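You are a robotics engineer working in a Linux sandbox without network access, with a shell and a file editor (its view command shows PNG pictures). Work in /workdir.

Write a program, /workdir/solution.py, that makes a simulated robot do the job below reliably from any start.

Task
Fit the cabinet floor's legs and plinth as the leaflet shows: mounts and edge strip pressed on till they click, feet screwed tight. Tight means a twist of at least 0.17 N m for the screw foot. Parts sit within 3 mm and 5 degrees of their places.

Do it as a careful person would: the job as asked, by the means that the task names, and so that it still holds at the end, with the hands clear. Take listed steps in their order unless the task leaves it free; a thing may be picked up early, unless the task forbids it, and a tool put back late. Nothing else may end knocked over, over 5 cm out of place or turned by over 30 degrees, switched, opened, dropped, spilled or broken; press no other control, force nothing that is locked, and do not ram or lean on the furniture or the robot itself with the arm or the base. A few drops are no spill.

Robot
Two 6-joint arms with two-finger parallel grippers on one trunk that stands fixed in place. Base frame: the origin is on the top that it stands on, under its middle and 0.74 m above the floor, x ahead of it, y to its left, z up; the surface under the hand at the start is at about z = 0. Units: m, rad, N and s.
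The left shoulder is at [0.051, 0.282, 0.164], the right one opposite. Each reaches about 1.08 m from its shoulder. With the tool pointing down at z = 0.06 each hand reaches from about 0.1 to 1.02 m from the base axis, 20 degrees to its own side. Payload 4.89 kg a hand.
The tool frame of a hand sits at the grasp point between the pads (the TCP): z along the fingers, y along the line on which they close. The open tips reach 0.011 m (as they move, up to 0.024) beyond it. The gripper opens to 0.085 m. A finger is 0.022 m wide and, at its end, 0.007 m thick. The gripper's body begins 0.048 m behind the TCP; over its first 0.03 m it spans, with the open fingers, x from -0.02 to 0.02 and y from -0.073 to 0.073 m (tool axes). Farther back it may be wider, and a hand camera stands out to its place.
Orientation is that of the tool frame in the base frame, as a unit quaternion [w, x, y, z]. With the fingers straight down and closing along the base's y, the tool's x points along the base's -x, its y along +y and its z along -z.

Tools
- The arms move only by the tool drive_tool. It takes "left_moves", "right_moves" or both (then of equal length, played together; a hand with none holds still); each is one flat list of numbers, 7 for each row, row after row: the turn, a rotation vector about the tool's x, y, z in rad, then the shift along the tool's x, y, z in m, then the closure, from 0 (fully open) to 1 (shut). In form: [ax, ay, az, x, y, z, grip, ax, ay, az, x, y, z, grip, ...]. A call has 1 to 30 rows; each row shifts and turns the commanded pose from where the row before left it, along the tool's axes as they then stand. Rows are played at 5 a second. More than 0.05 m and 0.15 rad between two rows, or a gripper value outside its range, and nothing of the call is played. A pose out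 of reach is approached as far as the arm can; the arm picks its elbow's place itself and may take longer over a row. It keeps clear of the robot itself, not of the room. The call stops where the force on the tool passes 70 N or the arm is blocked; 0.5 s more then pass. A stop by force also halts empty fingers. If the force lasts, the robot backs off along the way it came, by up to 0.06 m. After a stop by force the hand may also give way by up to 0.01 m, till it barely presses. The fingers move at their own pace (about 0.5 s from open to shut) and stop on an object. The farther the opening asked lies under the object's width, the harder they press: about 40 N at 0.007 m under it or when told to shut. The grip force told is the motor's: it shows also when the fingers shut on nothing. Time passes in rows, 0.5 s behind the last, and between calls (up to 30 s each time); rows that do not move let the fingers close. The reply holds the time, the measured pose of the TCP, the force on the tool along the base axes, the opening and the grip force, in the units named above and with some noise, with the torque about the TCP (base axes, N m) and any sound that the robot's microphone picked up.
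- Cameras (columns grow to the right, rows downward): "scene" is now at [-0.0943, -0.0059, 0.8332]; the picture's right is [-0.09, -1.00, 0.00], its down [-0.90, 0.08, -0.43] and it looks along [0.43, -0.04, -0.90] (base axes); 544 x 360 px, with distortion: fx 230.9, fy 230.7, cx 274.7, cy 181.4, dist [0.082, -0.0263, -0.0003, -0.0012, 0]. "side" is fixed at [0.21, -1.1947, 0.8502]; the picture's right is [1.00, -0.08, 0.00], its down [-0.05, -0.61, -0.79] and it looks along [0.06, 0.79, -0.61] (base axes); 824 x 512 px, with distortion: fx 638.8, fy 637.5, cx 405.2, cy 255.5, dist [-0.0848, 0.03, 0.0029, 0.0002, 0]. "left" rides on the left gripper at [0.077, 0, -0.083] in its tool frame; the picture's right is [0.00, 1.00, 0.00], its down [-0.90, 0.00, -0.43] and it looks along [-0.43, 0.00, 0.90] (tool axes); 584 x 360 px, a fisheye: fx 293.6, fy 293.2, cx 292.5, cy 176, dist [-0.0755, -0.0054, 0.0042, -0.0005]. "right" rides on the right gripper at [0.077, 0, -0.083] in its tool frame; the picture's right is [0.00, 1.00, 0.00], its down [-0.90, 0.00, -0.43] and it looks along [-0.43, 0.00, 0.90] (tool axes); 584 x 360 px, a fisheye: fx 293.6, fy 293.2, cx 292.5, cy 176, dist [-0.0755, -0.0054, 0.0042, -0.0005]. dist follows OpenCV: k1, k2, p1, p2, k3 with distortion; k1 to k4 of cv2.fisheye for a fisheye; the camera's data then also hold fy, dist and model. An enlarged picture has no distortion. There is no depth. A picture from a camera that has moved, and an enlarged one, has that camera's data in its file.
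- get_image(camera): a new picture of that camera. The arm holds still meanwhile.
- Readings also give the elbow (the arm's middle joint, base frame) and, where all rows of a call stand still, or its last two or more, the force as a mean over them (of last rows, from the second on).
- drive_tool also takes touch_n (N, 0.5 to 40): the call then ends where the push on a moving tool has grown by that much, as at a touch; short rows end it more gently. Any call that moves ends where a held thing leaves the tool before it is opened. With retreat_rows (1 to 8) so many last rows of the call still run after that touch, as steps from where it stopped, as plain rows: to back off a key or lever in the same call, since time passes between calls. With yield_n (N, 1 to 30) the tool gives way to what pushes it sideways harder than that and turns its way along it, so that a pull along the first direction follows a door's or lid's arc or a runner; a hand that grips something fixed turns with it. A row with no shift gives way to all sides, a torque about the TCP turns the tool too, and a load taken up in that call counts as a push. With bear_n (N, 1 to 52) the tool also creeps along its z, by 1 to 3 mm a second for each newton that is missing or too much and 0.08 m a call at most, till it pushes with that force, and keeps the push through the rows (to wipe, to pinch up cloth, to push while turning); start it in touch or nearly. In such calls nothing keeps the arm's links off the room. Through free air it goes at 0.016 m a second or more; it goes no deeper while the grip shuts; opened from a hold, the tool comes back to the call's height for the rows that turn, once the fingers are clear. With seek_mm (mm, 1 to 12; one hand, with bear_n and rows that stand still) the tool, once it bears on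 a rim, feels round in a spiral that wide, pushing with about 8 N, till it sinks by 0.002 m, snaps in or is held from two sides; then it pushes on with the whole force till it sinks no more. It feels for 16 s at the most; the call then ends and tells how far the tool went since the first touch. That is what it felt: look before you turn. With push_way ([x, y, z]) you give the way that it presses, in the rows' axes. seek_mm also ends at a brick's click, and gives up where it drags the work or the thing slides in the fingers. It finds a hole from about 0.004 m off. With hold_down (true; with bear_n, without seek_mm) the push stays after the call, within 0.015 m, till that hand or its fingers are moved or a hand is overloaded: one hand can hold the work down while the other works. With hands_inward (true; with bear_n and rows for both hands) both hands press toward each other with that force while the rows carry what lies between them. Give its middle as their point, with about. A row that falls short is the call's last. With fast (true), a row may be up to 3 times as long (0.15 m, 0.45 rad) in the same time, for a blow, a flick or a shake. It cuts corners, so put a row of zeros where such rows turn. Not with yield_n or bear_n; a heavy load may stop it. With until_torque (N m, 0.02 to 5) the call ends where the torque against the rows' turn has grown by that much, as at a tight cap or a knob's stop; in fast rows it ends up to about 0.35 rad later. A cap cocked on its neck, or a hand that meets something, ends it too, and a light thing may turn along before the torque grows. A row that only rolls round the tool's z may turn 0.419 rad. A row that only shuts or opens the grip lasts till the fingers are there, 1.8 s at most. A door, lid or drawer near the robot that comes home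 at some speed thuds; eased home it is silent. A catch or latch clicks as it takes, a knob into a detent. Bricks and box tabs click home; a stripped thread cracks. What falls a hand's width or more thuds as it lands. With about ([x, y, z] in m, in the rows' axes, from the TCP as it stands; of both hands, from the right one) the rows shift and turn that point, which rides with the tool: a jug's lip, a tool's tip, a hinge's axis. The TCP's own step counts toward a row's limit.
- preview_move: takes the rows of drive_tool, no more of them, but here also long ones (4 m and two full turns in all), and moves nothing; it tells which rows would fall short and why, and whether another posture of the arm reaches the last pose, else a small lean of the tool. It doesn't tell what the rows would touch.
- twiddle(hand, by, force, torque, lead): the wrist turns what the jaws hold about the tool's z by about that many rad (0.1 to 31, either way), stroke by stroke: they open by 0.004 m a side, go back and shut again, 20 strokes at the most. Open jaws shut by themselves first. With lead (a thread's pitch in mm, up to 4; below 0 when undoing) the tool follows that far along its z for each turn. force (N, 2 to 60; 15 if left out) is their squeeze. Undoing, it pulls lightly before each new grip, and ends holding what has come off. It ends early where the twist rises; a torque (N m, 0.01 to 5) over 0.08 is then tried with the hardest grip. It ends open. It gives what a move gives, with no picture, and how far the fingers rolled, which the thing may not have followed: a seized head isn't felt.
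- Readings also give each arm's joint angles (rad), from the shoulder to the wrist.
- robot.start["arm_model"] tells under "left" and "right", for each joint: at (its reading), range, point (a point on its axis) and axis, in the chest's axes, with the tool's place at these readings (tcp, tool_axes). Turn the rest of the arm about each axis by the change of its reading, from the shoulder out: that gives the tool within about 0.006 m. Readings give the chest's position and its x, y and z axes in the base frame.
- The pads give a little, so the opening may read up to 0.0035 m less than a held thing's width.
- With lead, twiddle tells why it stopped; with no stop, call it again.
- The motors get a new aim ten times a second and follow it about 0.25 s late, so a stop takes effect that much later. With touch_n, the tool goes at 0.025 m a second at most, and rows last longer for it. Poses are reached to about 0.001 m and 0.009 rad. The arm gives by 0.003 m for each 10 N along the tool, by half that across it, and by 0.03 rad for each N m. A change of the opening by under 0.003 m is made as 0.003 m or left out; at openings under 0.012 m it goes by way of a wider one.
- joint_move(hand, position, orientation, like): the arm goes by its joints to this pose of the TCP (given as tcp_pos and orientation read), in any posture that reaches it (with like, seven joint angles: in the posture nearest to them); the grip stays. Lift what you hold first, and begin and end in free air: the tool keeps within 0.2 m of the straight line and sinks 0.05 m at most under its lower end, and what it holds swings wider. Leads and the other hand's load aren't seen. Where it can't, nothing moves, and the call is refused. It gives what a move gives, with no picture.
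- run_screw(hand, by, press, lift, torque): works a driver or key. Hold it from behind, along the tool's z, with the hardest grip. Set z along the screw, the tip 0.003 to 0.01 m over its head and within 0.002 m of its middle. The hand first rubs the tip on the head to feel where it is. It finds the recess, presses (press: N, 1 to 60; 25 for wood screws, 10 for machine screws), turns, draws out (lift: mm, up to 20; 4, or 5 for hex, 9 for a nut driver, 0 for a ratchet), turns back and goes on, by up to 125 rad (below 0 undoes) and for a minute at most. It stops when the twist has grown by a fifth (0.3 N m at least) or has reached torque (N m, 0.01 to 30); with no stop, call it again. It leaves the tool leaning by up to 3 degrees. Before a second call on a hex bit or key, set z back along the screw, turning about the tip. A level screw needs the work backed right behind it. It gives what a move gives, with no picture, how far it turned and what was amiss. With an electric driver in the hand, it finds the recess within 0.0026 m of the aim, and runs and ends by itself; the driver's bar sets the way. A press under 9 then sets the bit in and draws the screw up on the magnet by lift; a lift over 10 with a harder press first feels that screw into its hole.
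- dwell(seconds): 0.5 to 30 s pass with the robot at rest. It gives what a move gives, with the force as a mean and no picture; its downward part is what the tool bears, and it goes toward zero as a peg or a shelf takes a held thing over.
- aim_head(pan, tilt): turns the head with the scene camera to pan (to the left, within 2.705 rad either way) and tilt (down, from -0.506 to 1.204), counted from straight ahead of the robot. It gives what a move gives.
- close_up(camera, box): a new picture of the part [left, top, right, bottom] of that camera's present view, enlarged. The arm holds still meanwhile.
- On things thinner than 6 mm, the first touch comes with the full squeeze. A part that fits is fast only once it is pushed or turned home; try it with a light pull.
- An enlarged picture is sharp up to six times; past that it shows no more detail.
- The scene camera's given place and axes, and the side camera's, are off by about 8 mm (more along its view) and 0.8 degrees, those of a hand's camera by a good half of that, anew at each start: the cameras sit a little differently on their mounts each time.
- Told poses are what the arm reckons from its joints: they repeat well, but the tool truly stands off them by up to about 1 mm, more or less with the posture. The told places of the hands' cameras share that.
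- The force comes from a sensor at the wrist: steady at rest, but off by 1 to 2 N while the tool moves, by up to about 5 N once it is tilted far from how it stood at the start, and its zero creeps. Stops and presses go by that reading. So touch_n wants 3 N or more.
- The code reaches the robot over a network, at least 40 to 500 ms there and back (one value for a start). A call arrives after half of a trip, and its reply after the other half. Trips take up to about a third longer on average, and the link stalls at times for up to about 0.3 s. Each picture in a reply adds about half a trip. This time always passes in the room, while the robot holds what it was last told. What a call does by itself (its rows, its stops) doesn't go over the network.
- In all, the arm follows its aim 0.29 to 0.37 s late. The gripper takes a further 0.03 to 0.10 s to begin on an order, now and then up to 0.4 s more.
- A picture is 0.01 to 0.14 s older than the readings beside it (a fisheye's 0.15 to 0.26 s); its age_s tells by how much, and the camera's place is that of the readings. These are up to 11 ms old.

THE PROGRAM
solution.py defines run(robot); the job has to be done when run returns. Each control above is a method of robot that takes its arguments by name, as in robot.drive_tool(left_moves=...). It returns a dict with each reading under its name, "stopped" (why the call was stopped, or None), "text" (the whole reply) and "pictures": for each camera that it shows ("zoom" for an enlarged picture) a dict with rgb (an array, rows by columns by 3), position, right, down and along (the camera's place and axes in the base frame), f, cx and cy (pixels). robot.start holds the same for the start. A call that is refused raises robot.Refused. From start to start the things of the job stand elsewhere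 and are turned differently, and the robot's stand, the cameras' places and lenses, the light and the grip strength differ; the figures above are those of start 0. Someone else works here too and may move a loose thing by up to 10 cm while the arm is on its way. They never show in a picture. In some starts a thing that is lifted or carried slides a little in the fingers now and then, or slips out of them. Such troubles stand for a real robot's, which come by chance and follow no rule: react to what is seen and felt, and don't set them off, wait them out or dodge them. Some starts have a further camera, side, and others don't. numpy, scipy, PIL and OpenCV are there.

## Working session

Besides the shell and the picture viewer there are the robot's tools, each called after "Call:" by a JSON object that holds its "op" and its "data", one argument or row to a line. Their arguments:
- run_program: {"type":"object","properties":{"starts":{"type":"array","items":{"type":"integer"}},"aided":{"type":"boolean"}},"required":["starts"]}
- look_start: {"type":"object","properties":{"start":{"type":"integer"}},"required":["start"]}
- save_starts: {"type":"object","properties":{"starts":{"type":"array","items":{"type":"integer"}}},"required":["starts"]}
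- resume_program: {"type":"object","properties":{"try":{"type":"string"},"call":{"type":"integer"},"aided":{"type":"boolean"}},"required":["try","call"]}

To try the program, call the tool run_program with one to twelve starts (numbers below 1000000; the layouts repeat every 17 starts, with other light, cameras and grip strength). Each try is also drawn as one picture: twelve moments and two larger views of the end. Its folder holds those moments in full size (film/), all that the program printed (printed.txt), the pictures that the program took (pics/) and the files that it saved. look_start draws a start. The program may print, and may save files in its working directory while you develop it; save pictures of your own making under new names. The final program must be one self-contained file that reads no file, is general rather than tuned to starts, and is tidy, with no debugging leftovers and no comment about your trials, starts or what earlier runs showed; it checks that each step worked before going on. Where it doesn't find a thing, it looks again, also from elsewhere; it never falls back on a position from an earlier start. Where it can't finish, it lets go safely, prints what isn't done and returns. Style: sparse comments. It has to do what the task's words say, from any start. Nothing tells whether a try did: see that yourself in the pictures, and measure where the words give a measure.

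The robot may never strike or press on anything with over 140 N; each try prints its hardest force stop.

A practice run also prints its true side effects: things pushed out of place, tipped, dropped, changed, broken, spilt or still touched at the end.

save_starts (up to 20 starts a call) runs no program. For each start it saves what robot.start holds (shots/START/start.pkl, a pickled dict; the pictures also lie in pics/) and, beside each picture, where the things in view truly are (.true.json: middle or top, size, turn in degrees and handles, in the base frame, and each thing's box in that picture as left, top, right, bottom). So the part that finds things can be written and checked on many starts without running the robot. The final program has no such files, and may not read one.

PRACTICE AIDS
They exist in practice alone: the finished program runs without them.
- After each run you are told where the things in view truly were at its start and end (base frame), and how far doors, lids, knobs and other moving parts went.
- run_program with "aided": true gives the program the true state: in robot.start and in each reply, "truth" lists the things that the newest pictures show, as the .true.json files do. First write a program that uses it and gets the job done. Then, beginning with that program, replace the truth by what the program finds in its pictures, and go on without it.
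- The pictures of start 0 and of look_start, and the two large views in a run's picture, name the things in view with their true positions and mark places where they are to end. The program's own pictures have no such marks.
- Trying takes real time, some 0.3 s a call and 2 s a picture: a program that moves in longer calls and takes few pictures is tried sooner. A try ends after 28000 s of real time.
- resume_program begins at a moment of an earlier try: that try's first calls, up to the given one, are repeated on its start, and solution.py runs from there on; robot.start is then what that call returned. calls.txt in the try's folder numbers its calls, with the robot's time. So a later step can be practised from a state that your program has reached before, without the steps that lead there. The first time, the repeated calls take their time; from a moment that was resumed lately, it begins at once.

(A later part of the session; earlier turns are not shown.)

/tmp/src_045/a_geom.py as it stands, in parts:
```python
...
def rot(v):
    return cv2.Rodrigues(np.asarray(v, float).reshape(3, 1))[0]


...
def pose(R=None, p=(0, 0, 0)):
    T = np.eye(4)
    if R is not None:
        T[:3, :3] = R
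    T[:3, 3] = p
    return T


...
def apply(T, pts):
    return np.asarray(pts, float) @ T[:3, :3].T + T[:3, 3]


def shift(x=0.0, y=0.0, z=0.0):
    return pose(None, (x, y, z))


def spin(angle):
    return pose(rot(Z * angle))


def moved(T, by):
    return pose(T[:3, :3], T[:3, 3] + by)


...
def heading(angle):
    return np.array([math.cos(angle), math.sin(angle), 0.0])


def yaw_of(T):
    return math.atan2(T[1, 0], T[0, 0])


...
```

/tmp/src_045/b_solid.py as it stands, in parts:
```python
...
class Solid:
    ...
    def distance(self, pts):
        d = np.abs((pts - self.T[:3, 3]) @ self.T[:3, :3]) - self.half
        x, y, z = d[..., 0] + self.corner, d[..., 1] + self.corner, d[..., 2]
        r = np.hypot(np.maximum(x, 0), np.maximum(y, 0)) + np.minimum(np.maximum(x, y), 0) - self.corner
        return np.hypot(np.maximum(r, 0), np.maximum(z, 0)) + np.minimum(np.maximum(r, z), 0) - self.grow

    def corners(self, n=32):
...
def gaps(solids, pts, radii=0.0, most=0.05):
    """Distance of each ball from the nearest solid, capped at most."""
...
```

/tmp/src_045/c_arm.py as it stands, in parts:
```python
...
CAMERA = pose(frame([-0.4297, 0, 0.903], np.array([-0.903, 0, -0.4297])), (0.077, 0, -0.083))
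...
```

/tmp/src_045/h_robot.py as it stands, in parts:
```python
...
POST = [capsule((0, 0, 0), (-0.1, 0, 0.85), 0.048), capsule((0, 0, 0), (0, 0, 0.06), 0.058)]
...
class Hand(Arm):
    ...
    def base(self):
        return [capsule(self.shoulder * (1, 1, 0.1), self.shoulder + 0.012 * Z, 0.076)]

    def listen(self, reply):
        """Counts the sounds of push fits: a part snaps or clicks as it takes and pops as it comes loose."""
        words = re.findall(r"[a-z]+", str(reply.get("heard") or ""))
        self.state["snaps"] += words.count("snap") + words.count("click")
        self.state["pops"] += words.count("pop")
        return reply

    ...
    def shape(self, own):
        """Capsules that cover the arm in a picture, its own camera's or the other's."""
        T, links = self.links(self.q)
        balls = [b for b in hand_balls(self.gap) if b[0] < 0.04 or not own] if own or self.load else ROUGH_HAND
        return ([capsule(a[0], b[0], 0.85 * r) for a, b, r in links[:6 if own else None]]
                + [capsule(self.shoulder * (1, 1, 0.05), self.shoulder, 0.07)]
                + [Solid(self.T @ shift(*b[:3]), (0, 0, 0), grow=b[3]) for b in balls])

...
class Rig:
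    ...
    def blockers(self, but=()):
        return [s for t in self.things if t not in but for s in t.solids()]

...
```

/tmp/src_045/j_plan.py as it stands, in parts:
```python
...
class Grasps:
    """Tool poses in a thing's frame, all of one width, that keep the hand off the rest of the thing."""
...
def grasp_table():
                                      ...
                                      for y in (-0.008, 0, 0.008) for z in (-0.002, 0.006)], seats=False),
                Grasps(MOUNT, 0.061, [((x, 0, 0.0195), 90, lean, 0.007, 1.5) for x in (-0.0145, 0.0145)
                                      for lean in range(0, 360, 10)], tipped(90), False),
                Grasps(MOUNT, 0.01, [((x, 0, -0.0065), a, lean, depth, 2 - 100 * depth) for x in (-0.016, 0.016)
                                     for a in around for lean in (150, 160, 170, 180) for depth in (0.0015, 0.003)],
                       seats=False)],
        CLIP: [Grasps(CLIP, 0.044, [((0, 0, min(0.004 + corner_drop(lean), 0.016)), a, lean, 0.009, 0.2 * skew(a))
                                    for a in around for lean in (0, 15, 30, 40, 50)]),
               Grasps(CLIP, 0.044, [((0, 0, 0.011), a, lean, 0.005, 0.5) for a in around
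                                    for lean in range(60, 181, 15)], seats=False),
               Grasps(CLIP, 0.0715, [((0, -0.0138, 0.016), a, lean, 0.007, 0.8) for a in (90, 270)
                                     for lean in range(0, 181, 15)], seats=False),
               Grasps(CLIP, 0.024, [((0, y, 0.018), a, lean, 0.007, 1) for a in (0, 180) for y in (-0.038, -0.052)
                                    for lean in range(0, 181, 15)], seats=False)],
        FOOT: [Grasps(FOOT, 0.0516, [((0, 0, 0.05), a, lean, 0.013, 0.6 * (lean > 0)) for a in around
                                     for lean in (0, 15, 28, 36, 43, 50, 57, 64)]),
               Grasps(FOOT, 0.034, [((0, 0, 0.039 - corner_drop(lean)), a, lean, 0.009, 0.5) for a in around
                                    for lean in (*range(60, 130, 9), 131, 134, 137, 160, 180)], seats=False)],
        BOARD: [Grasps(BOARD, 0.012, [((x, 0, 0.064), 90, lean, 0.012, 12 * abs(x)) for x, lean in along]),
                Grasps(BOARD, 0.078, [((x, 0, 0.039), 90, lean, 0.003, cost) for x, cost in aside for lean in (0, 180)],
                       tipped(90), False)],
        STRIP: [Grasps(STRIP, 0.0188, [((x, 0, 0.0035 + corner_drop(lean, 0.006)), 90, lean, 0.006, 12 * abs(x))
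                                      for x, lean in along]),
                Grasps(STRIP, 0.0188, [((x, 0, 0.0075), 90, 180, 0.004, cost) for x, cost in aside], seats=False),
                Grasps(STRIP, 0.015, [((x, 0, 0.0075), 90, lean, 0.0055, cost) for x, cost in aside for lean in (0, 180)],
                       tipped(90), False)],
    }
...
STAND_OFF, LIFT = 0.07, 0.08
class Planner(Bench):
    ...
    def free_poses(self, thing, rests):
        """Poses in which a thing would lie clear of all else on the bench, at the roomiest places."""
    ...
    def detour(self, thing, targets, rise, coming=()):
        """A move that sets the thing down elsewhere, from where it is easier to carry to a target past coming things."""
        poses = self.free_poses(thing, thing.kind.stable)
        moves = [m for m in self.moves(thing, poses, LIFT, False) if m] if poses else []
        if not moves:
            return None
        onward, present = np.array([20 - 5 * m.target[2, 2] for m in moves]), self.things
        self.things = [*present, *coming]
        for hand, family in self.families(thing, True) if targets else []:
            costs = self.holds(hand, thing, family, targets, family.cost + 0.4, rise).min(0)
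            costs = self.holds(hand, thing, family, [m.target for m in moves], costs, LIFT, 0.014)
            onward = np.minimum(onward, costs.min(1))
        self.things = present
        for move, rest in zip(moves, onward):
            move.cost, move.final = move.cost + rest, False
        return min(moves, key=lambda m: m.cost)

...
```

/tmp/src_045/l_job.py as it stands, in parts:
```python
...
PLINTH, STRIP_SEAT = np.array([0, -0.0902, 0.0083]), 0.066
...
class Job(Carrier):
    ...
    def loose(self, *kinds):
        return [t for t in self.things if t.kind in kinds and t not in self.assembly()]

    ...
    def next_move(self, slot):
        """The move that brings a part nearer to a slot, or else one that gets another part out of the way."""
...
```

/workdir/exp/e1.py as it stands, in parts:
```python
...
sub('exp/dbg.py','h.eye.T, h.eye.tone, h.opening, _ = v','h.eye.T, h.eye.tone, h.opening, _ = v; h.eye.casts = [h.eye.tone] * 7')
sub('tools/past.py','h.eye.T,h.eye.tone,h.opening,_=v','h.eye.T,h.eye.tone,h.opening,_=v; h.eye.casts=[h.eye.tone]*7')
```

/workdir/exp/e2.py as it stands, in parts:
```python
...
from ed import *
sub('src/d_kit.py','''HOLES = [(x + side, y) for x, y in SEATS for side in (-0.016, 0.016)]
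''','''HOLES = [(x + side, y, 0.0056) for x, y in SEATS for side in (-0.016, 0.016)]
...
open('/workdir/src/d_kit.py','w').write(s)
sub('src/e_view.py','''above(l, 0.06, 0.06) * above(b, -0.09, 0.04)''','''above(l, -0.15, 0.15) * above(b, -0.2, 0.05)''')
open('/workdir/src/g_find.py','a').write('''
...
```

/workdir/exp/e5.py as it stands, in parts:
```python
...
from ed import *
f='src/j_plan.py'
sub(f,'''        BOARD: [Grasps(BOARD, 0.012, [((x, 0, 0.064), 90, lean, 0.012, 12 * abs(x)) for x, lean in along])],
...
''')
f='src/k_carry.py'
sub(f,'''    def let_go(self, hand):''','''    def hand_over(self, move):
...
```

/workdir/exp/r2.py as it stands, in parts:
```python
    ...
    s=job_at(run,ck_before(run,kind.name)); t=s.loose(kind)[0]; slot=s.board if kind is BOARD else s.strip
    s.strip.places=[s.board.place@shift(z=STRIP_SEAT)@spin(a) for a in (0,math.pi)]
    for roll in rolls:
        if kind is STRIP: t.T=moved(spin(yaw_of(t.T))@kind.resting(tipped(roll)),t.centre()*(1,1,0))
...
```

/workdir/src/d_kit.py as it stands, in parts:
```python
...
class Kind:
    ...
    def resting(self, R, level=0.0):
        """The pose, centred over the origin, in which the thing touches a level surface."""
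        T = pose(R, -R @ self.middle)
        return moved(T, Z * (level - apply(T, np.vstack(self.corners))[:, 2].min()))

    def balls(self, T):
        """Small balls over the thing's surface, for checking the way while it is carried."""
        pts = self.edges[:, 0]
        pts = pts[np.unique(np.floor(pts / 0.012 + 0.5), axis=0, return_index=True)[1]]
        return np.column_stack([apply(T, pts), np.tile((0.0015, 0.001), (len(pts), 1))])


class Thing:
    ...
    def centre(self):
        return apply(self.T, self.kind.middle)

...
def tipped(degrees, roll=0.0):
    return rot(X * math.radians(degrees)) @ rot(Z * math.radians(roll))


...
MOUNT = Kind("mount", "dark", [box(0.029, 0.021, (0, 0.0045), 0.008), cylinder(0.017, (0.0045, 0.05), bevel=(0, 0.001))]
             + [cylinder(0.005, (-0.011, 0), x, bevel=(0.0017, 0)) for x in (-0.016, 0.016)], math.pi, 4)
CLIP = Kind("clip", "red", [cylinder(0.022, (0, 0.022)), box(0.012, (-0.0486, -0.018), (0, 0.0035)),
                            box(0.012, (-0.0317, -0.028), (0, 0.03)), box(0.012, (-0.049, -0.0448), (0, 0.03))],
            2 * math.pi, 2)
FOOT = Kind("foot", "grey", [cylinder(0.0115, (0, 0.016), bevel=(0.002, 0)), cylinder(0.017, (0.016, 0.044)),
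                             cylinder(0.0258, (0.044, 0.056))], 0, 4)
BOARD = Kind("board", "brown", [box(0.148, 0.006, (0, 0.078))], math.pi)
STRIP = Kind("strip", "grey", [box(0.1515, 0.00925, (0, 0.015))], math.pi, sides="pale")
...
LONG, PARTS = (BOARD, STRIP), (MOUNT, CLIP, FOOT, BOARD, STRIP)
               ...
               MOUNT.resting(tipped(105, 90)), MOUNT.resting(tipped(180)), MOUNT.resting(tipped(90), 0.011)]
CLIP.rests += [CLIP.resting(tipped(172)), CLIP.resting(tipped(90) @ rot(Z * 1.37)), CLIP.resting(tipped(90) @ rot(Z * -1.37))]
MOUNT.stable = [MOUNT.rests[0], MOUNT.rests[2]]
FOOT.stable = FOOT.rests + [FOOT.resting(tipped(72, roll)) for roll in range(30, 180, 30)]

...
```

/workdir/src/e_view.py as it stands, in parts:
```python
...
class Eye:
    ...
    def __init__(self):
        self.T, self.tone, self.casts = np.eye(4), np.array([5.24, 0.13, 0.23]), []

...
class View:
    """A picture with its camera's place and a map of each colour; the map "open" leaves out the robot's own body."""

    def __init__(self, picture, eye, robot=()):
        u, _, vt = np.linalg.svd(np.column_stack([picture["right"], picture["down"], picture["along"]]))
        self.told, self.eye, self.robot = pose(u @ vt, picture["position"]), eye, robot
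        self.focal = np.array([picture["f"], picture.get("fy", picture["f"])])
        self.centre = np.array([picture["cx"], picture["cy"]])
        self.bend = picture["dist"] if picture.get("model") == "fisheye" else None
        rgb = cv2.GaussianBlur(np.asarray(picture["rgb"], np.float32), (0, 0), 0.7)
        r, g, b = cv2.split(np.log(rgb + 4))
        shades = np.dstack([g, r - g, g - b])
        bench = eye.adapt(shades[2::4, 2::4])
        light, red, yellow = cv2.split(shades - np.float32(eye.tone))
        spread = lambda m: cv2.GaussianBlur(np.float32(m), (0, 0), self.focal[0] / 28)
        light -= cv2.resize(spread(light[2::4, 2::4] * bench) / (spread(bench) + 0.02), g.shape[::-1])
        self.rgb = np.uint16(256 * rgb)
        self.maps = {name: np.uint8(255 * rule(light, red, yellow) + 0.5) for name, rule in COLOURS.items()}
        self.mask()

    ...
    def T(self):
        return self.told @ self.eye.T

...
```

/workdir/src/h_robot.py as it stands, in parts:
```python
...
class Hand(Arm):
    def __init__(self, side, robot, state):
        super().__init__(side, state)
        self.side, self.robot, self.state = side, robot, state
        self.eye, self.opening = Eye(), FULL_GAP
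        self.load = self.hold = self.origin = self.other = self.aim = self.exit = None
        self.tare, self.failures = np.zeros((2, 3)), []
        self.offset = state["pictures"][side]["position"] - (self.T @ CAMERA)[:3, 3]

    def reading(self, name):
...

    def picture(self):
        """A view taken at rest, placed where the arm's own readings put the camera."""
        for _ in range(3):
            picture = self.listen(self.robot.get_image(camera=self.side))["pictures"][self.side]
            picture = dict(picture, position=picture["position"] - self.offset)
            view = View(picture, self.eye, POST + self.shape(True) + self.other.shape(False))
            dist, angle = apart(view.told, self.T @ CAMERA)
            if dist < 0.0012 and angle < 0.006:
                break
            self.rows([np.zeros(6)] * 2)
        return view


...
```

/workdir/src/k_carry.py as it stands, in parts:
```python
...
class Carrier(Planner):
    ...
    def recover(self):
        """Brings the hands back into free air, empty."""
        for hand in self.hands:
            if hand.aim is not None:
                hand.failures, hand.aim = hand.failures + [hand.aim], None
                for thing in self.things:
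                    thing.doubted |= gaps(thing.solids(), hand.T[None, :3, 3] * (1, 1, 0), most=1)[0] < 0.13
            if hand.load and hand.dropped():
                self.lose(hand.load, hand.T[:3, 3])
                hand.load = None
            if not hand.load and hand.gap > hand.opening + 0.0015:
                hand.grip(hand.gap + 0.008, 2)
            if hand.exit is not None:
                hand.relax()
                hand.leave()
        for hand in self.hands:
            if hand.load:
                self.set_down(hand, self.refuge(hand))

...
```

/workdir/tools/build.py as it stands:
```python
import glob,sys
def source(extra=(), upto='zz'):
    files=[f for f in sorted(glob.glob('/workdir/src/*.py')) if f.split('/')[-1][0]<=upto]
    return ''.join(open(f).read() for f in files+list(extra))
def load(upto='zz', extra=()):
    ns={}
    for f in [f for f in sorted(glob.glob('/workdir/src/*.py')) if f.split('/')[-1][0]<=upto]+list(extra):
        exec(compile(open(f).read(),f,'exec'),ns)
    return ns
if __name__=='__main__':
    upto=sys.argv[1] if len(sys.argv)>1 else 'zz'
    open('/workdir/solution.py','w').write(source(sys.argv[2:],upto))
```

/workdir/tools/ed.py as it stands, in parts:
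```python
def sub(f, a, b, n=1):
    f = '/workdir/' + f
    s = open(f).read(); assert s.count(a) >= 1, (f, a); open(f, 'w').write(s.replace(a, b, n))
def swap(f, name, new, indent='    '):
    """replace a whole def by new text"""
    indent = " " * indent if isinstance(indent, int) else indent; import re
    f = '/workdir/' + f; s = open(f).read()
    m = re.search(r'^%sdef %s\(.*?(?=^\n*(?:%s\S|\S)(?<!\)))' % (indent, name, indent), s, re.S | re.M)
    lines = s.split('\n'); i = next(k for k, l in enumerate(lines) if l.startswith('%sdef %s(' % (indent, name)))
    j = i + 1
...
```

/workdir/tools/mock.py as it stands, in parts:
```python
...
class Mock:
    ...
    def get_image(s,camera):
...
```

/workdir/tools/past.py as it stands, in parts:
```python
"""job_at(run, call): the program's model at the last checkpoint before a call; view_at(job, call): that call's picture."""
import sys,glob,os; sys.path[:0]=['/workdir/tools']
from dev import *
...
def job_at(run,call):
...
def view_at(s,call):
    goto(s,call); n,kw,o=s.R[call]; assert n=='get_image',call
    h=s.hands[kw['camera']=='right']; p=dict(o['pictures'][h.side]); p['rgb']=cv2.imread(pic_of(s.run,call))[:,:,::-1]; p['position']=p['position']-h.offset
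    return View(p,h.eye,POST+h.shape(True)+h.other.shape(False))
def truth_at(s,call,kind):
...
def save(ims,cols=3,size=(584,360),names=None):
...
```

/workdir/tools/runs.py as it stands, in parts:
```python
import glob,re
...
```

```bash
cd /workdir && cat > /tmp/e52.py <<'EOF'
import sys; sys.path[:0]=['/workdir/tools']
from ed import *
f='src/e_view.py'
sub(f,'''    def __init__(self, picture, eye, robot=()):
        u, _, vt = np.linalg.svd(np.column_stack([picture["right"], picture["down"], picture["along"]]))
        self.told, self.eye, self.robot = pose(u @ vt, picture["position"]), eye, robot
''','''    def __init__(self, picture, told, eye, robot):
        self.told, self.eye, self.robot = told, eye, robot
''')
f='src/h_robot.py'
sub(f,'''        self.offset = state["pictures"][side]["position"] - (self.T @ CAMERA)[:3, 3]
''','')
swap(f,'picture','''    def picture(self):
        picture = self.listen(self.robot.get_image(camera=self.side))["pictures"][self.side]
        return View(picture, self.T @ CAMERA, self.eye, POST + self.shape(True) + self.other.shape(False))
''')
sub('src/k_carry.py','most=1)[0] < 0.13','most=0.2)[0] < 0.13')
sub('tools/past.py',"; p['position']=p['position']-h.offset","")
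sub('tools/past.py',"View(p,h.eye,","View(p,h.T@CAMERA,h.eye,")
sub('src/d_kit.py','''MOUNT.stable = ''','''CLIP.stable = CLIP.rests[:1] + CLIP.rests[2:]
MOUNT.stable = ''')
EOF
python /tmp/e52.py; grep -n "View(\|offset" tools/*.py exp/smoke.py src/*.py | cut -c1-140; cat tools/mock.py | head -70; sed -n 1,189p src/c_arm.py
```

```text
tools/dev.py:25:    V=[View(p,eyes[p['side']],robot_mask(arms,p['q'],p['side'])) for p in d['views']]
tools/dev.py:39:    V=[View(p,eyes[p['side']],robot_mask(arms,p['q'],p['side'])) for p in d['views']]
tools/past.py:25:    return View(p,h.T@CAMERA,h.eye,POST+h.shape(True)+h.other.shape(False))
src/h_robot.py:136:        return View(picture, self.T @ CAMERA, self.eye, POST + self.shape(True) + self.other.shape(False))
"""Kinematic stand-in for the robot, with the things at their true places."""
import sys; sys.path[:0]=['/workdir/tools']
from dev import *
class Mock:
    def __init__(s,n):
        s.start=pickle.load(open(f'/workdir/shots/{n}/start.pkl','rb')); s.r=dict(s.start); s.A={k:Arm(k,s.start) for k in('left','right')}
        s.T={k:s.A[k].tool(np.delete(s.start[k+'_joint angles'],2)) for k in s.A}; s.r['stopped']=None
    def drive_tool(s,**kw):
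        for k in s.A:
            rows=np.reshape(kw.get(k+'_moves',[]),(-1,7)); assert len(rows)<=30
            if not len(rows): continue
            for r in rows:
                assert (np.linalg.norm(r[:3])<=0.15 or (np.abs(r[[0,1,3,4,5]]).max()==0 and abs(r[2])<0.419)) and np.linalg.norm(r[3:6])<=0.05,r
                s.T[k]=s.T[k]@pose(rot(r[:3]),r[3:6]); s.r['time']+=0.2
            a=s.A[k]; lo,hi=a.low.copy(),a.high.copy(); a.low=lo-0.08; a.high=hi+0.08; q=a.solve(s.T[k])[0]; a.low,a.high=lo,hi; assert not np.isnan(q[0]); s.r['time']+=0.8
            s.r[k+'_joint angles']=np.insert(q,2,0); s.r[k+'_tcp_pos']=s.T[k][:3,3]; s.r[k+'_orientation']=np.roll(Rotation.from_matrix(s.T[k][:3,:3]).as_quat(),1); s.r[k+'_finger_gap']=FULL_GAP*(1-rows[-1,6])
        return dict(s.r)
    def get_image(s,camera):
        p=dict(s.start['pictures'][camera]); C=s.T[camera]@CAMERA; p.update(position=C[:3,3],right=C[:3,0],down=C[:3,1],along=C[:3,2]); s.r['time']+=0.4
        return dict(stopped=None,pictures={camera:p})
def true_world(n):
    tr=truth(n); TH=true_things(tr); b=[t for t in TH if t.kind is BOARD][0]; y0=b.T[1,3]-0.21
    if n==6: x0=0.25
    else: x0=0.3
    TH+=[Thing(BLOCK,flat_pose(x0+0.0005,y0+s*0.3325,0,0)) for s in(1,-1)]
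    for t in tr:
        for K in (LEAFLET,CARTON):
            if K.name in t['name'] and not any(u.kind is K for u in TH): TH.append(Thing(K,flat_pose(*t['centre'][:2],0,math.radians(t['yaw']))))
    return TH


# ---------------------------------------------------------------- the arms

UPPER_ARM, FOREARM, SIDE_STEP, WRIST_LINK, TOOL_LENGTH = 0.425, 0.392, 0.134, 0.1, 0.242
FULL_GAP = 0.0852
CAMERA = pose(frame([-0.4297, 0, 0.903], np.array([-0.903, 0, -0.4297])), (0.077, 0, -0.083))


def tip_reach(gap):
    return 0.011 + math.sqrt(0.0575 ** 2 - (gap / 2 - 0.0057) ** 2) - 0.044


def hand_balls(gap):
    """Rows of x, y, z, radius and spare margin in the tool frame."""
    h, tip, swing = gap / 2, tip_reach(gap), 0.8 * (1 - gap / FULL_GAP)
    knuckle, heel = np.array([h + 0.0075, tip - 0.0445]), np.array([h + 0.0255, tip - 0.051])
    crank = np.array([0.0306, -0.0835]) + 0.0321 * heading(swing - 0.19)[:2]
    finger = [(x, h + 0.004, tip - z, 0.004, 0) for x in (-0.007, 0, 0.007) for z in np.arange(0.004, 0.036, 0.0075)]
    finger += [(x, h + y, tip - 0.001, 0.001, 0) for x in (-0.01, 0.01) for y in (0.001, 0.006)]
    finger += [(x, h + 0.008, tip - z, 0.005, 0) for x in (-0.004, 0.004) for z in (0.014, 0.024, 0.033)]
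    finger += [(x, *knuckle, 0.008, 0.001) for x in (-0.0115, 0, 0.0115)]
    finger += [(x, *(knuckle + heel) / 2, 0.007, 0.001) for x in (-0.007, 0.007)]
    finger += [(x, *heel + t * (crank - heel), 0.008, 0.002) for x in (-0.007, 0.007) for t in (0, 0.33, 0.67, 1)]
    finger += [(x, *knuckle + t * ((0.0132, -0.0775) - knuckle), 0.007, 0.001) for x in (-0.0125, 0.0125)
               for t in (0.25, 0.5)]
    finger += [(0, 0.022, -0.073, 0.022, 0.002), (-0.038, 0.01, -0.087, 0.018, 0.005),
               (-0.038, 0.01, -0.103, 0.018, 0.005)]
    body = [(0, 0, -0.07, 0.022, 0.002), (0, 0, -0.105, 0.04, 0.005), (0, 0, -0.14, 0.043, 0.005),
            (0.083, 0, -0.095, 0.022, 0.005), (0.052, 0, -0.108, 0.012, 0.005)]
    return np.vstack([finger, np.multiply(finger, (1, -1, 1, 1, 1)), body])


ROUGH_HAND = np.array([(0, 0, -0.14, 0.043), (0, 0, -0.1, 0.045), (0.083, 0, -0.095, 0.024), (-0.038, 0, -0.095, 0.026)]
                      + [(0, s * y, z, r) for s in (-1, 1)
                         for y, z, r in ((0.05, -0.08, 0.025), (0.045, -0.045, 0.03), (0.028, 0.0, 0.03))])


class Arm:
    """Kinematics in the elbow-up, wrist-out posture; q holds the six moving joints."""

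    def __init__(self, side, start):
        model = start["arm_model"][side]
        self.sign = 1 if side == "left" else -1
        self.shoulder = np.add(start["chest position"], model["point"][0])
        self.low, self.high = np.delete(np.array(model["range"]), 2, 0).T + [[0.09], [-0.09]]
        self.low[2], self.low[4], self.high[4] = 0.3, 0.35, math.pi - 0.35

    def links(self, q):
        """The tool poses and, from the base outward, the links as (one end, other end, radius)."""
        q = np.atleast_2d(q)
        out = np.column_stack([np.cos(q[:, 0]), -self.sign * np.sin(q[:, 0]), np.zeros(len(q))])
        inner = -self.sign * np.cross(Z, out)
        tipped = lambda a: np.sin(a)[:, None] * out + np.cos(a)[:, None] * Z
        pitch = q[:, 1] + q[:, 2] - q[:, 3]
        shoulder = self.shoulder + 0 * out
        elbow = shoulder + UPPER_ARM * tipped(q[:, 1])
        wrist = elbow + FOREARM * tipped(q[:, 1] + q[:, 2])
        link = tipped(pitch + math.pi / 2)
        hub = wrist + SIDE_STEP * inner + WRIST_LINK * link
        z = np.cos(q[:, 4:5]) * inner - np.sin(q[:, 4:5]) * tipped(pitch)
        x = self.sign * np.sin(q[:, 5:6]) * np.cross(z, link) - np.cos(q[:, 5:6]) * link
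        T = np.tile(np.eye(4), (len(q), 1, 1))
        T[:, :3] = np.stack([x, np.cross(z, x), z, hub + TOOL_LENGTH * z], -1)
        upper, fore = 0.138 * inner, 0.007 * inner
        return T, [(shoulder + upper, shoulder + upper + 0.14 * (elbow - shoulder), 0.087),
                   (shoulder - 0.13 * Z, shoulder + 0.012 * Z, 0.072),
                   (shoulder + upper, elbow + upper, 0.052),
                   (elbow + fore, elbow + upper, 0.085),
                   (elbow + fore, wrist + fore, 0.045),
                   (wrist + fore, wrist + fore + 0.1 * (elbow - wrist), 0.068),
                   (wrist + 0.05 * inner, wrist + SIDE_STEP * inner, 0.045),
                   (hub - 0.11 * link, hub + 0.005 * link, 0.043),
                   (hub - 0.026 * z, hub + 0.08 * z, 0.043)]

    def tool(self, q):
        return self.links(q)[0][0]

    def solve(self, T):
        """Joint angles for tool poses; NaN where they are out of reach."""
        T = np.reshape(T, (-1, 4, 4))
        x, z = T[:, :3, 0], T[:, :3, 2]
        hub = T[:, :3, 3] - TOOL_LENGTH * z - self.shoulder
        dot = lambda a, b: (a * b).sum(1)
        with np.errstate(invalid="ignore"):
            away = np.hypot(hub[:, 0], hub[:, 1])
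            turn = wrap(np.arctan2(hub[:, 1], hub[:, 0]) + self.sign * np.arcsin(SIDE_STEP / away))
            out = np.column_stack([np.cos(turn), np.sin(turn), np.zeros(len(T))])
            swing = np.arccos(np.clip(dot(z, -self.sign * np.cross(Z, out)), -1, 1))
            pitch = np.arctan2(-dot(z, out), -z[:, 2])
            r, h = dot(hub, out) - WRIST_LINK * np.cos(pitch), hub[:, 2] + WRIST_LINK * np.sin(pitch)
            bend = np.arccos((r * r + h * h - UPPER_ARM ** 2 - FOREARM ** 2) / (2 * UPPER_ARM * FOREARM))
            lift = np.arctan2(r, h) - np.arctan2(FOREARM * np.sin(bend), UPPER_ARM + FOREARM * np.cos(bend))
            link = np.cos(pitch)[:, None] * out - np.sin(pitch)[:, None] * Z
            roll = np.arctan2(self.sign * dot(x, np.cross(z, link)), -dot(x, link))
            q = np.column_stack([-self.sign * turn, lift, bend, lift + bend - pitch, swing, roll])
            q[~((q >= self.low) & (q <= self.high)).all(1) | (away < 0.16)] = np.nan
        return q

    def body(self, q, hand=True):
        T, links = self.links(q)
        solids = [capsule(a[0], b[0], r) for a, b, r in links]
        solids.append(cylinder(0.077, (0, 0.1), *self.shoulder[:2]))
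        if hand:
            solids += [Solid(T[0] @ shift(*b[:3]), (0, 0, 0), grow=b[3]) for b in ROUGH_HAND]
        return solids

    def clearance(self, q, solids, balls, most=0.03):
        """Least free distance of arm and hand from the solids and from the arm itself, per posture."""
        q = np.reshape(q, (-1, 6))
        out = np.full(len(q), -1.0)
        ok = np.flatnonzero(~np.isnan(q).any(1))
        if not len(ok):
            return out
        T, links = self.links(q[ok])
        place = lambda b: b[:, :3] @ T[:, :3, :3].transpose(0, 2, 1) + T[:, None, :3, 3]
        beads = [a[:, None] + (b - a)[:, None] * np.linspace(first, 1, n)[:, None]
                 for (a, b, _), first, n in zip(links, (0, 0, 0.3, 0, 0, 0, 0, 0, 0), (3, 0, 6, 3, 9, 2, 3, 4, 4))]
        sizes = [np.full(b.shape[1], link[2]) for b, link in zip(beads, links)]
        free = np.minimum(gaps(solids, place(balls), balls[:, 3] + balls[:, 4], most).min(1),
                          gaps(solids, np.hstack(beads[1:]), np.hstack(sizes[1:]) + 0.008, most).min(1))
        hub = T[:, :2, 3] - TOOL_LENGTH * T[:, :2, 2] - self.shoulder[:2]
        musts = [gaps(solids, beads[0], sizes[0], 0.01).min(1) - 0.003,
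                 hub[:, 0] * np.cos(q[ok, 0]) - self.sign * hub[:, 1] * np.sin(q[ok, 0]) - 0.07]
        rough = balls[(balls[:, 3] > 0.0075) | (balls[:, 3] < 0.002)]
        pts, radii = np.hstack([place(rough)] + beads[5:]), np.hstack([rough[:, 3]] + sizes[5:])
        for k, (a, b, r) in enumerate(links[:6]):
            n = len(radii) if k < 3 else len(rough)
            rel, along = pts[:, :n] - a[:, None], (b - a)[:, None]
            rel -= np.clip(rel @ along.transpose(0, 2, 1) / (along * along).sum(-1, keepdims=True), 0, 1) * along
            musts.append((np.sqrt(np.einsum("ijk,ijk->ij", rel, rel)) - radii[:n]).min(1) - r - 0.006)
        out[ok] = np.minimum(free, np.where(np.min(musts, 0) > 0, most, np.min(musts, 0)))
        return out

    def route(self, a, b, solids, balls, margin=0.02):
        """A list of postures from a to b whose straight joins are free, or None."""
        weight = np.array([1, 1, 0.8, 0.4, 0.4, 0.2])
        length = lambda p, q: np.linalg.norm((q - p) * weight, axis=-1)
        ends = np.minimum(self.clearance([a, b], solids, balls) - 0.003, margin)

        def free_part(p, q):
            way = p + (q - p) * np.linspace(0, 1, 2 + int(length(p, q) / 0.025))[1:, None]
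            need = np.minimum(margin, np.minimum(ends[0] + 0.04 * length(a, way), ends[1] + 0.04 * length(b, way)))
            hit = np.flatnonzero(self.clearance(way, solids, balls) < need)
            return way[:hit[0] if len(hit) else None], not len(hit)

        if free_part(a, b)[1]:
            return [a, b]
        rng = np.random.default_rng(0)
        trees = [[(a, None)], [(b, None)]]

        def grow(tree, aim):
            node = min(tree, key=lambda n: length(n[0], aim))
            way, whole = free_part(node[0], aim)
            if whole or len(way) > 3:
                tree.append((way[-1 if whole else -2], node))
            return whole

        def branch(node):
            return [node[0]] + branch(node[1]) if node else []

        for n in range(240):
            near = (a, b)[n % 2] + (b - a) * (0.5 - n % 2) * rng.uniform(0, 2) * (n > 5)
            aim = self.solve(moved(self.tool(near), Z * rng.uniform(0.05, 0.3)))[0]
            if n > 20 or np.isnan(aim[0]):
                aim = np.where(np.isnan(aim), near, aim) + rng.normal(size=6) * min(0.6, n / 100) / np.sqrt(weight)
            grow(trees[n % 2], np.clip(aim, self.low, self.high))
            if grow(trees[1 - n % 2], trees[n % 2][-1][0]):
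                break
        else:
            return None
        path = branch(trees[0][-1])[::-1] + branch(trees[1][-1])[1:]
        for _ in range(25):
            i, j = sorted(rng.integers(0, len(path) - 1, 2))
            p, q = (path[k] + (path[k + 1] - path[k]) * t for k, t in ((i, rng.random() ** 2), (j, rng.random() ** 0.5)))
            if i < j and free_part(p, q)[1]:
                path = path[:i + 1] + [p, q] + path[j + 1:]
        return path

    def trace(self, path, step=0.047, turn=0.14):
        """Tool poses, one a row, along a list of postures."""
        fine = np.vstack([p + (q - p) * np.linspace(0, 1, 2 + int(np.abs(q - p).max() / 0.01))[1:, None]
                          for p, q in zip([path[0]] + path, path)])
        T = self.links(fine)[0]
        moves = np.linalg.norm(np.diff(T[:, :3, 3], axis=0), axis=1) / step
        turns = np.arccos(np.clip(((T[1:, :3, :3] * T[:-1, :3, :3]).sum((1, 2)) - 1) / 2, -1, 1)) / turn
        used = np.r_[0, np.cumsum(np.max([moves, turns, np.abs(np.diff(fine, axis=0)).max(1) / 0.22], 0) + 1e-9)]
        marks = np.linspace(0, used[-1], 2 + int(used[-1]))[1:]
        return list(self.links(np.column_stack([np.interp(marks, used, c) for c in fine.T]))[0])
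```

```bash
cd /workdir && cat > exp/p1.py <<'EOF'
"""planner Monte Carlo: a dropped thing in each rest near its place; is there a chain of moves to its slot?"""
import sys,time,collections; sys.path[:0]=['/workdir/tools']
from past import *
K=NS[sys.argv[1]]; N=int(sys.argv[2]); rng=np.random.default_rng(int(sys.argv[3]) if len(sys.argv)>3 else 0)
runs=['041_start%d'%n for n in range(44,56)]+['046_start%d'%n for n in range(68,74)]
idx={MOUNT:(0,2),CLIP:(3,4),FOOT:(5,8),BOARD:(9,9),STRIP:(10,10)}[K]; res=collections.defaultdict(list); bad=[]
jobs={}
for n in range(N):
    run=runs[rng.integers(len(runs))]; cks=sorted(int(f.split('_')[-1][:-4]) for f in glob.glob(f'runs/{run}/ck_*.pkl'))
    s=job_at(run,cks[rng.integers(idx[0],idx[1]+1)]); s.homes={t.kind:t.T for t in s.things}
    slot=[k for k in s.slots if k.kind is K and not k.part][0]; L=s.loose(K); t=L[rng.integers(len(L))]
    s.things=[x for x in s.things if x is t or x not in L]; r=n%len(K.rests); home=t.centre()*(1,1,0)
    if K is BOARD: r=2
    for _ in range(200):
        T=moved(spin(rng.uniform(0,6.28) if K not in LONG else yaw_of(t.T)+rng.normal()*0.2+math.pi*rng.integers(2))@K.rests[r],home+np.r_[rng.normal(size=2)*0.05,0]); pts=K.balls(T)[:,:3]
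        if gaps(s.blockers([t])+s.fixtures+POST+[b for h in s.hands for b in h.base()],pts).min()>0 and s.top.distance(pts).max()<0: break
    else: continue
    t.T=T; chain=[]; t0=time.time()
    for _ in range(6):
        m=s.next_move(slot)
        if not m: chain.append('X'); break
        chain.append(('F' if m.final else 'd' if m.thing is t else 'o')+'%d'%(1000*m.width))
        if m.final: break
        m.thing.T=m.target
    ok=chain[-1][0]=='F'; res[r].append(' '.join(chain))
    if not ok: bad.append((run,r,np.int32(1000*apply(T,K.middle)),chain)); pickle.dump((run,K.name,[(x.kind.name,x.T) for x in s.things],T),open('/tmp/bad_%s_%d.pkl'%(K.name,len(bad)),'wb'))
for r in sorted(res): print(K.name,r,dict(collections.Counter(res[r])))
for b in bad: print(b)
EOF
(OMP_NUM_THREADS=1 timeout 550 python exp/p1.py CLIP 60 > /tmp/a.txt 2>&1 & OMP_NUM_THREADS=1 timeout 550 python exp/p1.py FOOT 45 > /tmp/b.txt 2>&1; wait); cat /tmp/a.txt /tmp/b.txt
```

```text
clip 0 {'F44': 14, 'd44 F44': 1}
clip 1 {'X': 15}
clip 2 {'d71 d71 F44': 2, 'd71 d71 d71 d71 d71 d71': 3, 'd71 F44': 9, 'd44 d71 d71 F44': 1}
clip 3 {'d44 d71 F44': 2, 'd44 d71 d71 F44': 1, 'd71 d71 F44': 3, 'd71 d71 d71 d71 d71 d71': 3, 'd71 F44': 5, 'X': 1}
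('041_start47', 1, array([610, 248,  19], dtype=int32), ['X'])
('041_start44', 1, array([499,  82,  19], dtype=int32), ['X'])
('046_start68', 2, array([ 448, -365,   19], dtype=int32), ['d71', 'd71', 'd71', 'd71', 'd71', 'd71'])
('046_start69', 1, array([574, 253,  19], dtype=int32), ['X'])
('041_start48', 1, array([527, 203,  19], dtype=int32), ['X'])
('041_start51', 1, array([461, 335,  19], dtype=int32), ['X'])
('041_start46', 3, array([474, 438,  19], dtype=int32), ['d71', 'd71', 'd71', 'd71', 'd71', 'd71'])
('041_start49', 1, array([190, 645,  19], dtype=int32), ['X'])
('041_start50', 1, array([ 624, -277,   19], dtype=int32), ['X'])
('041_start48', 2, array([523, 187,  19], dtype=int32), ['d71', 'd71', 'd71', 'd71', 'd71', 'd71'])
('041_start45', 1, array([613, 373,  19], dtype=int32), ['X'])
('046_start70', 1, array([ 505, -286,   19], dtype=int32), ['X'])
('046_start73', 3, array([417, 311,  19], dtype=int32), ['X'])
('046_start72', 1, array([ 515, -408,   19], dtype=int32), ['X'])
('041_start45', 1, array([580, 347,  19], dtype=int32), ['X'])
('041_start54', 1, array([ 376, -591,   19], dtype=int32), ['X'])
('041_start52', 3, array([ 466, -463,   19], dtype=int32), ['d71', 'd71', 'd71', 'd71', 'd71', 'd71'])
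('041_start54', 1, array([252, 324,  19], dtype=int32), ['X'])
('041_start51', 2, array([ 418, -393,   19], dtype=int32), ['d71', 'd71', 'd71', 'd71', 'd71', 'd71'])
('046_start69', 3, array([ 517, -558,   19], dtype=int32), ['d71', 'd71', 'd71', 'd71', 'd71', 'd71'])
('046_start73', 1, array([  71, -211,   19], dtype=int32), ['X'])
('046_start73', 1, array([437, 424,  19], dtype=int32), ['X'])
foot 0 {'F51': 15}
foot 1 {'d34 F51': 4, 'F51': 9, 'X': 2}
foot 2 {'d34 F51': 14, 'd34 d34 F51': 1}
('041_start51', 1, array([303, 388,  19], dtype=int32), ['X'])
('046_start73', 1, array([184, 426,  19], dtype=int32), ['X'])
```

```bash
cd /workdir && cat > /tmp/e53.py <<'EOF'
import sys; sys.path[:0]=['/workdir/tools']
from ed import *
f='src/d_kit.py'
sub(f,'''CLIP.rests += [CLIP.resting(tipped(172)), CLIP.resting(tipped(90) @ rot(Z * 1.37)), CLIP.resting(tipped(90) @ rot(Z * -1.37))]
CLIP.stable = CLIP.rests[:1] + CLIP.rests[2:]
''','''CLIP.rests += [CLIP.resting(tipped(172))] + [CLIP.resting(tipped(90, roll)) for roll in (78.5, -78.5, 0)]
CLIP.stable = [CLIP.rests[0], CLIP.rests[4]]
''')
f='src/j_plan.py'
sub(f,'''               Grasps(CLIP, 0.044, [((0, 0, 0.011), a, lean, 0.005, 0.5) for a in around
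                                    for lean in range(60, 181, 15)], seats=False),
''','''               Grasps(CLIP, 0.044, [((0, 0, 0.011), a, lean, 0.005, 0.5 + skew(a)) for a in around
                                    for lean in range(60, 181, 10)], seats=False),
               Grasps(CLIP, 0.022, [((0, 0, 0.011), 90, lean, -0.008, 0.6) for lean in range(60, 301, 10)],
                      tipped(90), False),
''')
EOF
python /tmp/e53.py; cp /tmp/bad_foot_1.pkl /tmp/bf1.pkl; cp /tmp/bad_foot_2.pkl /tmp/bf2.pkl
cat > exp/p2.py <<'EOF'
import sys; sys.path[:0]=['/workdir/tools']
from past import *
ims=[]
for f in sys.argv[1:]:
    run,K,things,T=pickle.load(open(f,'rb')); im=np.full((500,700,3),255,np.uint8); c=apply(T,NS[K.upper()].middle); res=0.0008
    px=lambda p: np.int32(np.column_stack([350-(p[:,1]-c[1])/res,250-(p[:,0]-c[0])/res]))
    s=job_at(run,0)
    for so in s.fixtures: cv2.polylines(im,[cv2.convexHull(px(so.corners()))],True,(0,150,0))
    for h in s.hands: cv2.circle(im,px(h.shoulder[None])[0],int(0.076/res),(0,0,255))
    for k,P in things:
        for co in NS[k.upper()].corners: cv2.polylines(im,[cv2.convexHull(px(apply(P,co)))],True,(255,0,0) if np.allclose(P,T) else (0,0,0))
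    ims.append(im)
save(ims,min(3,len(ims)),(560,400))
EOF
(OMP_NUM_THREADS=1 timeout 550 python exp/p1.py CLIP 60 > /tmp/a.txt 2>&1 & OMP_NUM_THREADS=1 timeout 550 python exp/p1.py MOUNT 48 > /tmp/b.txt 2>&1; wait); cat /tmp/a.txt /tmp/b.txt
```

```text
clip 0 {'F44': 12}
clip 1 {'d44 F44': 12}
clip 2 {'d22 F44': 9, 'X': 2, 'd71 F44': 1}
clip 3 {'d22 F44': 11, 'd44 F44': 1}
clip 4 {'d44 F44': 2, 'F44': 9, 'd22 F44': 1}
('041_start46', 2, array([ 87, -40,  19], dtype=int32), ['X'])
('041_start46', 2, array([ 101, -160,   19], dtype=int32), ['X'])
Traceback (most recent call last):
  File "/workdir/exp/p1.py", line 11, in <module>
    slot=[k for k in s.slots if k.kind is K and not k.part][0]; L=s.loose(K); t=L[rng.integers(len(L))]
                                                                                  ~~~~~~~~~~~~^^^^^^^^
  File "numpy/random/_generator.pyx", line 677, in numpy.random._generator.Generator.integers
  File "numpy/random/_bounded_integers.pyx", line 1334, in numpy.random._bounded_integers._rand_int64
ValueError: high <= 0
```

```bash
cd /workdir && sed -i 's/L=s.loose(K); t=L\[rng.integers(len(L))\]/L=s.loose(K)\n    if not L: print("none",run); continue\n    t=L[rng.integers(len(L))]/' exp/p1.py; (OMP_NUM_THREADS=1 timeout 550 python exp/p1.py MOUNT 60 > /tmp/b.txt 2>&1 & OMP_NUM_THREADS=1 timeout 550 python exp/p1.py STRIP 30 > /tmp/a.txt 2>&1;  OMP_NUM_THREADS=1 timeout 250 python exp/p1.py BOARD 12 >> /tmp/a.txt 2>&1; wait); cat /tmp/b.txt /tmp/a.txt; python exp/p2.py /tmp/bf1.pkl /tmp/bf2.pkl /tmp/bad_clip_1.pkl /tmp/bad_clip_2.pkl
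```

```text
none 041_start45
mount 0 {'F34': 2, 'd34 F34': 7, 'd58 F34': 1}
mount 1 {'F34': 10}
mount 2 {'d34 F34': 1, 'F34': 9}
mount 3 {'X': 1, 'F34': 5, 'd34 F34': 1, 'd10 d34 F34': 1, 'o51 d10 F34': 1}
mount 4 {'d58 F34': 3, 'X': 4, 'd10 d34 F34': 1, 'd10 F34': 2}
mount 5 {'d34 F34': 3, 'F34': 7}
('041_start52', 3, array([ 161, -341,   24], dtype=int32), ['X'])
('041_start51', 4, array([172, 352,  30], dtype=int32), ['X'])
('046_start72', 4, array([ 184, -548,   30], dtype=int32), ['X'])
('046_start72', 4, array([  84, -550,   30], dtype=int32), ['X'])
('041_start53', 4, array([146, 573,  30], dtype=int32), ['X'])
strip 0 {'d18 d18 d18 d18 d18 d18': 10}
strip 1 {'X': 10}
strip 2 {'X': 10}
('046_start71', 0, array([ 372, -353,    7], dtype=int32), ['d18', 'd18', 'd18', 'd18', 'd18', 'd18'])
('041_start47', 1, array([ 308, -258,    9], dtype=int32), ['X'])
('046_start72', 2, array([ 304, -338,    7], dtype=int32), ['X'])
('041_start52', 0, array([ 492, -306,    7], dtype=int32), ['d18', 'd18', 'd18', 'd18', 'd18', 'd18'])
('041_start55', 1, array([ 311, -331,    9], dtype=int32), ['X'])
('046_start71', 2, array([ 307, -365,    7], dtype=int32), ['X'])
('041_start45', 0, array([193, 164,   7], dtype=int32), ['d18', 'd18', 'd18', 'd18', 'd18', 'd18'])
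('041_start50', 1, array([590, 586,   9], dtype=int32), ['X'])
('041_start55', 2, array([ 318, -325,    7], dtype=int32), ['X'])
('041_start48', 0, array([ 276, -280,    7], dtype=int32), ['d18', 'd18', 'd18', 'd18', 'd18', 'd18'])
('041_start46', 1, array([262, -26,   9], dtype=int32), ['X'])
('041_start47', 2, array([ 301, -175,    7], dtype=int32), ['X'])
('046_start71', 0, array([ 348, -388,    7], dtype=int32), ['d18', 'd18', 'd18', 'd18', 'd18', 'd18'])
('046_start73', 1, array([ 206, -104,    9], dtype=int32), ['X'])
('041_start46', 2, array([331, -61,   7], dtype=int32), ['X'])
('046_start68', 0, array([ 342, -203,    7], dtype=int32), ['d18', 'd18', 'd18', 'd18', 'd18', 'd18'])
('046_start73', 1, array([ 279, -131,    9], dtype=int32), ['X'])
('046_start70', 2, array([348, -65,   7], dtype=int32), ['X'])
('046_start71', 0, array([ 386, -340,    7], dtype=int32), ['d18', 'd18', 'd18', 'd18', 'd18', 'd18'])
('041_start53', 1, array([277, -19,   9], dtype=int32), ['X'])
('046_start73', 2, array([ 238, -121,    7], dtype=int32), ['X'])
('041_start51', 0, array([ 289, -284,    7], dtype=int32), ['d18', 'd18', 'd18', 'd18', 'd18', 'd18'])
('041_start47', 1, array([ 394, -262,    9], dtype=int32), ['X'])
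('046_start73', 2, array([ 289, -157,    7], dtype=int32), ['X'])
('046_start72', 0, array([ 295, -291,    7], dtype=int32), ['d18', 'd18', 'd18', 'd18', 'd18', 'd18'])
('041_start44', 1, array([ 400, -399,    9], dtype=int32), ['X'])
('041_start53', 2, array([361, -72,   7], dtype=int32), ['X'])
('041_start52', 0, array([ 496, -310,    7], dtype=int32), ['d18', 'd18', 'd18', 'd18', 'd18', 'd18'])
('041_start51', 1, array([ 271, -258,    9], dtype=int32), ['X'])
('041_start53', 2, array([250, -48,   7], dtype=int32), ['X'])
board 2 {'F78': 11}
```

View /workdir/v/a.png

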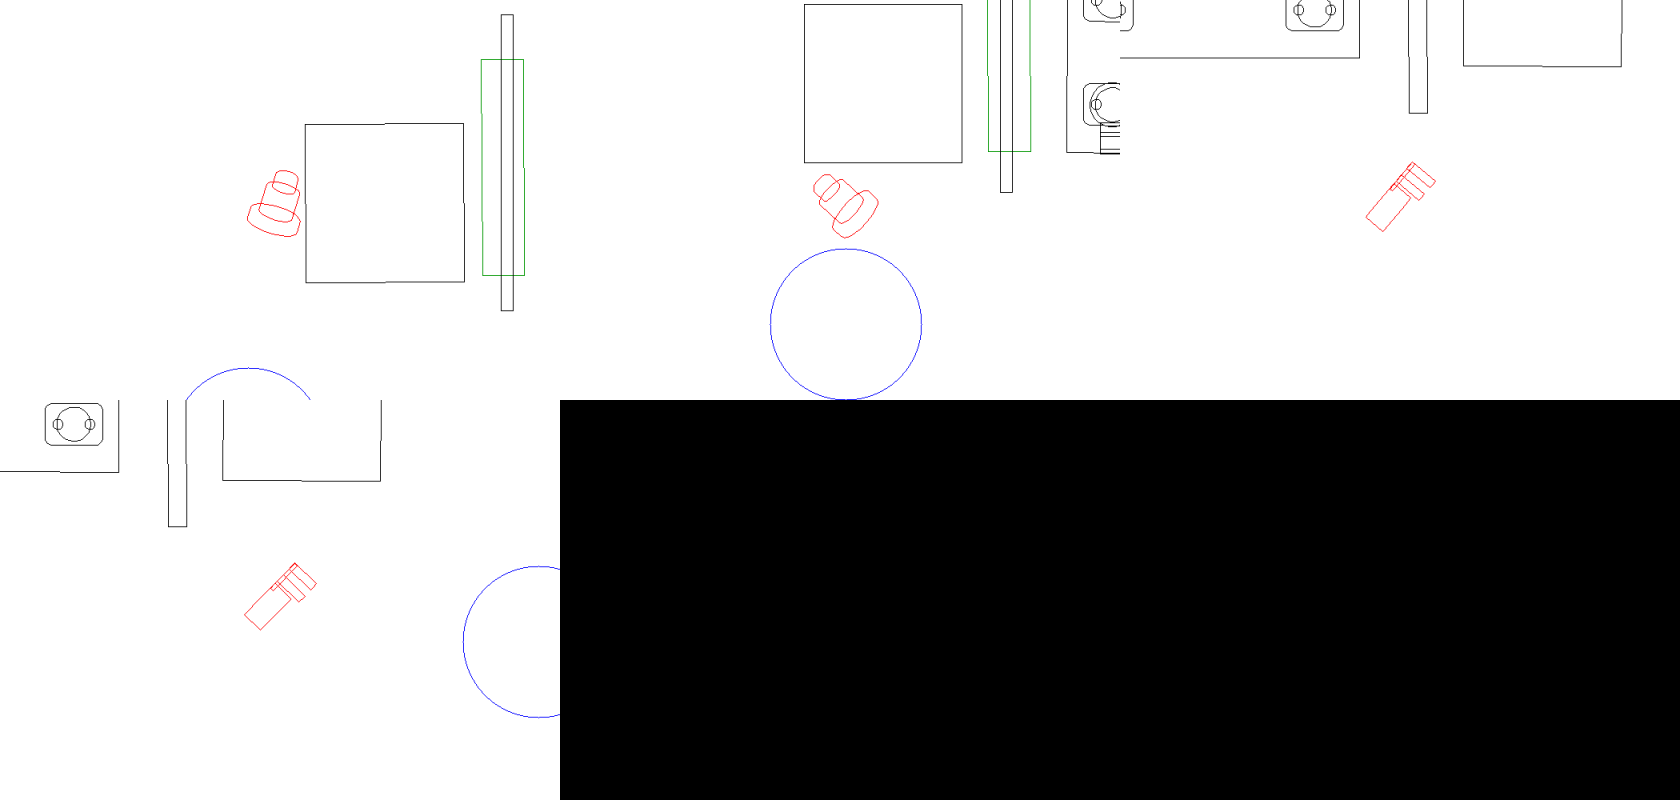

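```bash
cd /workdir && cat > /tmp/e54.py <<'EOF'
import sys; sys.path[:0]=['/workdir/tools']
from ed import *
f='src/j_plan.py'
sub(f,'''(*range(60, 130, 9), 131, 134, 137, 160, 180)], seats=False)],
''','''(*range(60, 130, 9), 131, 134, 137, 160, 180)], seats=False),
               Grasps(FOOT, 0.012, [(0.022 * heading(math.radians(a - 90)) + 0.05 * Z, 90, a, 0.003, 2) for a in around],
                      tipped(90), False)],
''')
sub(f,'''        poses = self.free_poses(thing, thing.kind.stable)
        moves = [m for m in self.moves(thing, poses, LIFT, False) if m] if poses else []
        if not moves:
            return None
''','''        for rests in thing.kind.stable, [thing.kind.resting(thing.T[:3, :3])]:
            poses = self.free_poses(thing, rests)
            moves = [m for m in self.moves(thing, poses, LIFT, False) if m] if poses else []
            if moves:
                break
        else:
            return None
''')
sub('exp/p1.py',"    t.T=T; chain","    s.strip.places=[s.board.place@shift(z=STRIP_SEAT)@spin(a) for a in (0,math.pi)]\n    t.T=T; chain")
EOF
python /tmp/e54.py; (OMP_NUM_THREADS=1 timeout 550 python exp/p1.py MOUNT 60 > /tmp/b.txt 2>&1; OMP_NUM_THREADS=1 timeout 250 python exp/p1.py CLIP 60 >> /tmp/b.txt 2>&1 ) & (OMP_NUM_THREADS=1 timeout 550 python exp/p1.py STRIP 45 > /tmp/a.txt 2>&1;  OMP_NUM_THREADS=1 timeout 250 python exp/p1.py FOOT 60 >> /tmp/a.txt 2>&1); wait; cat /tmp/b.txt /tmp/a.txt
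```

```text
none 041_start45
mount 0 {'F34': 2, 'd34 F34': 7, 'd58 F34': 1}
mount 1 {'F34': 10}
mount 2 {'d34 F34': 1, 'F34': 9}
mount 3 {'d34 F34': 2, 'F34': 5, 'd10 d34 F34': 1, 'd10 F34': 1}
mount 4 {'d58 F34': 3, 'd10 d58 F34': 2, 'd58 d58 d34 F34': 1, 'd10 d34 F34': 1, 'd10 F34': 2, 'd10 d58 d34 F34': 1}
mount 5 {'d34 F34': 3, 'F34': 7}
clip 0 {'F44': 12}
clip 1 {'d44 F44': 12}
clip 2 {'d22 F44': 9, 'd22 d71 F44': 1, 'd71 F44': 1, 'd22 d22 F44': 1}
clip 3 {'d22 F44': 11, 'd44 F44': 1}
clip 4 {'d44 F44': 2, 'F44': 9, 'd22 F44': 1}
strip 0 {'F18': 13, 'd18 F18': 2}
strip 1 {'F15': 15}
strip 2 {'F18': 15}
foot 0 {'F51': 20}
foot 1 {'d34 F51': 4, 'F51': 14, 'd12 F51': 2}
foot 2 {'d34 F51': 18, 'd34 d34 F51': 2}
```

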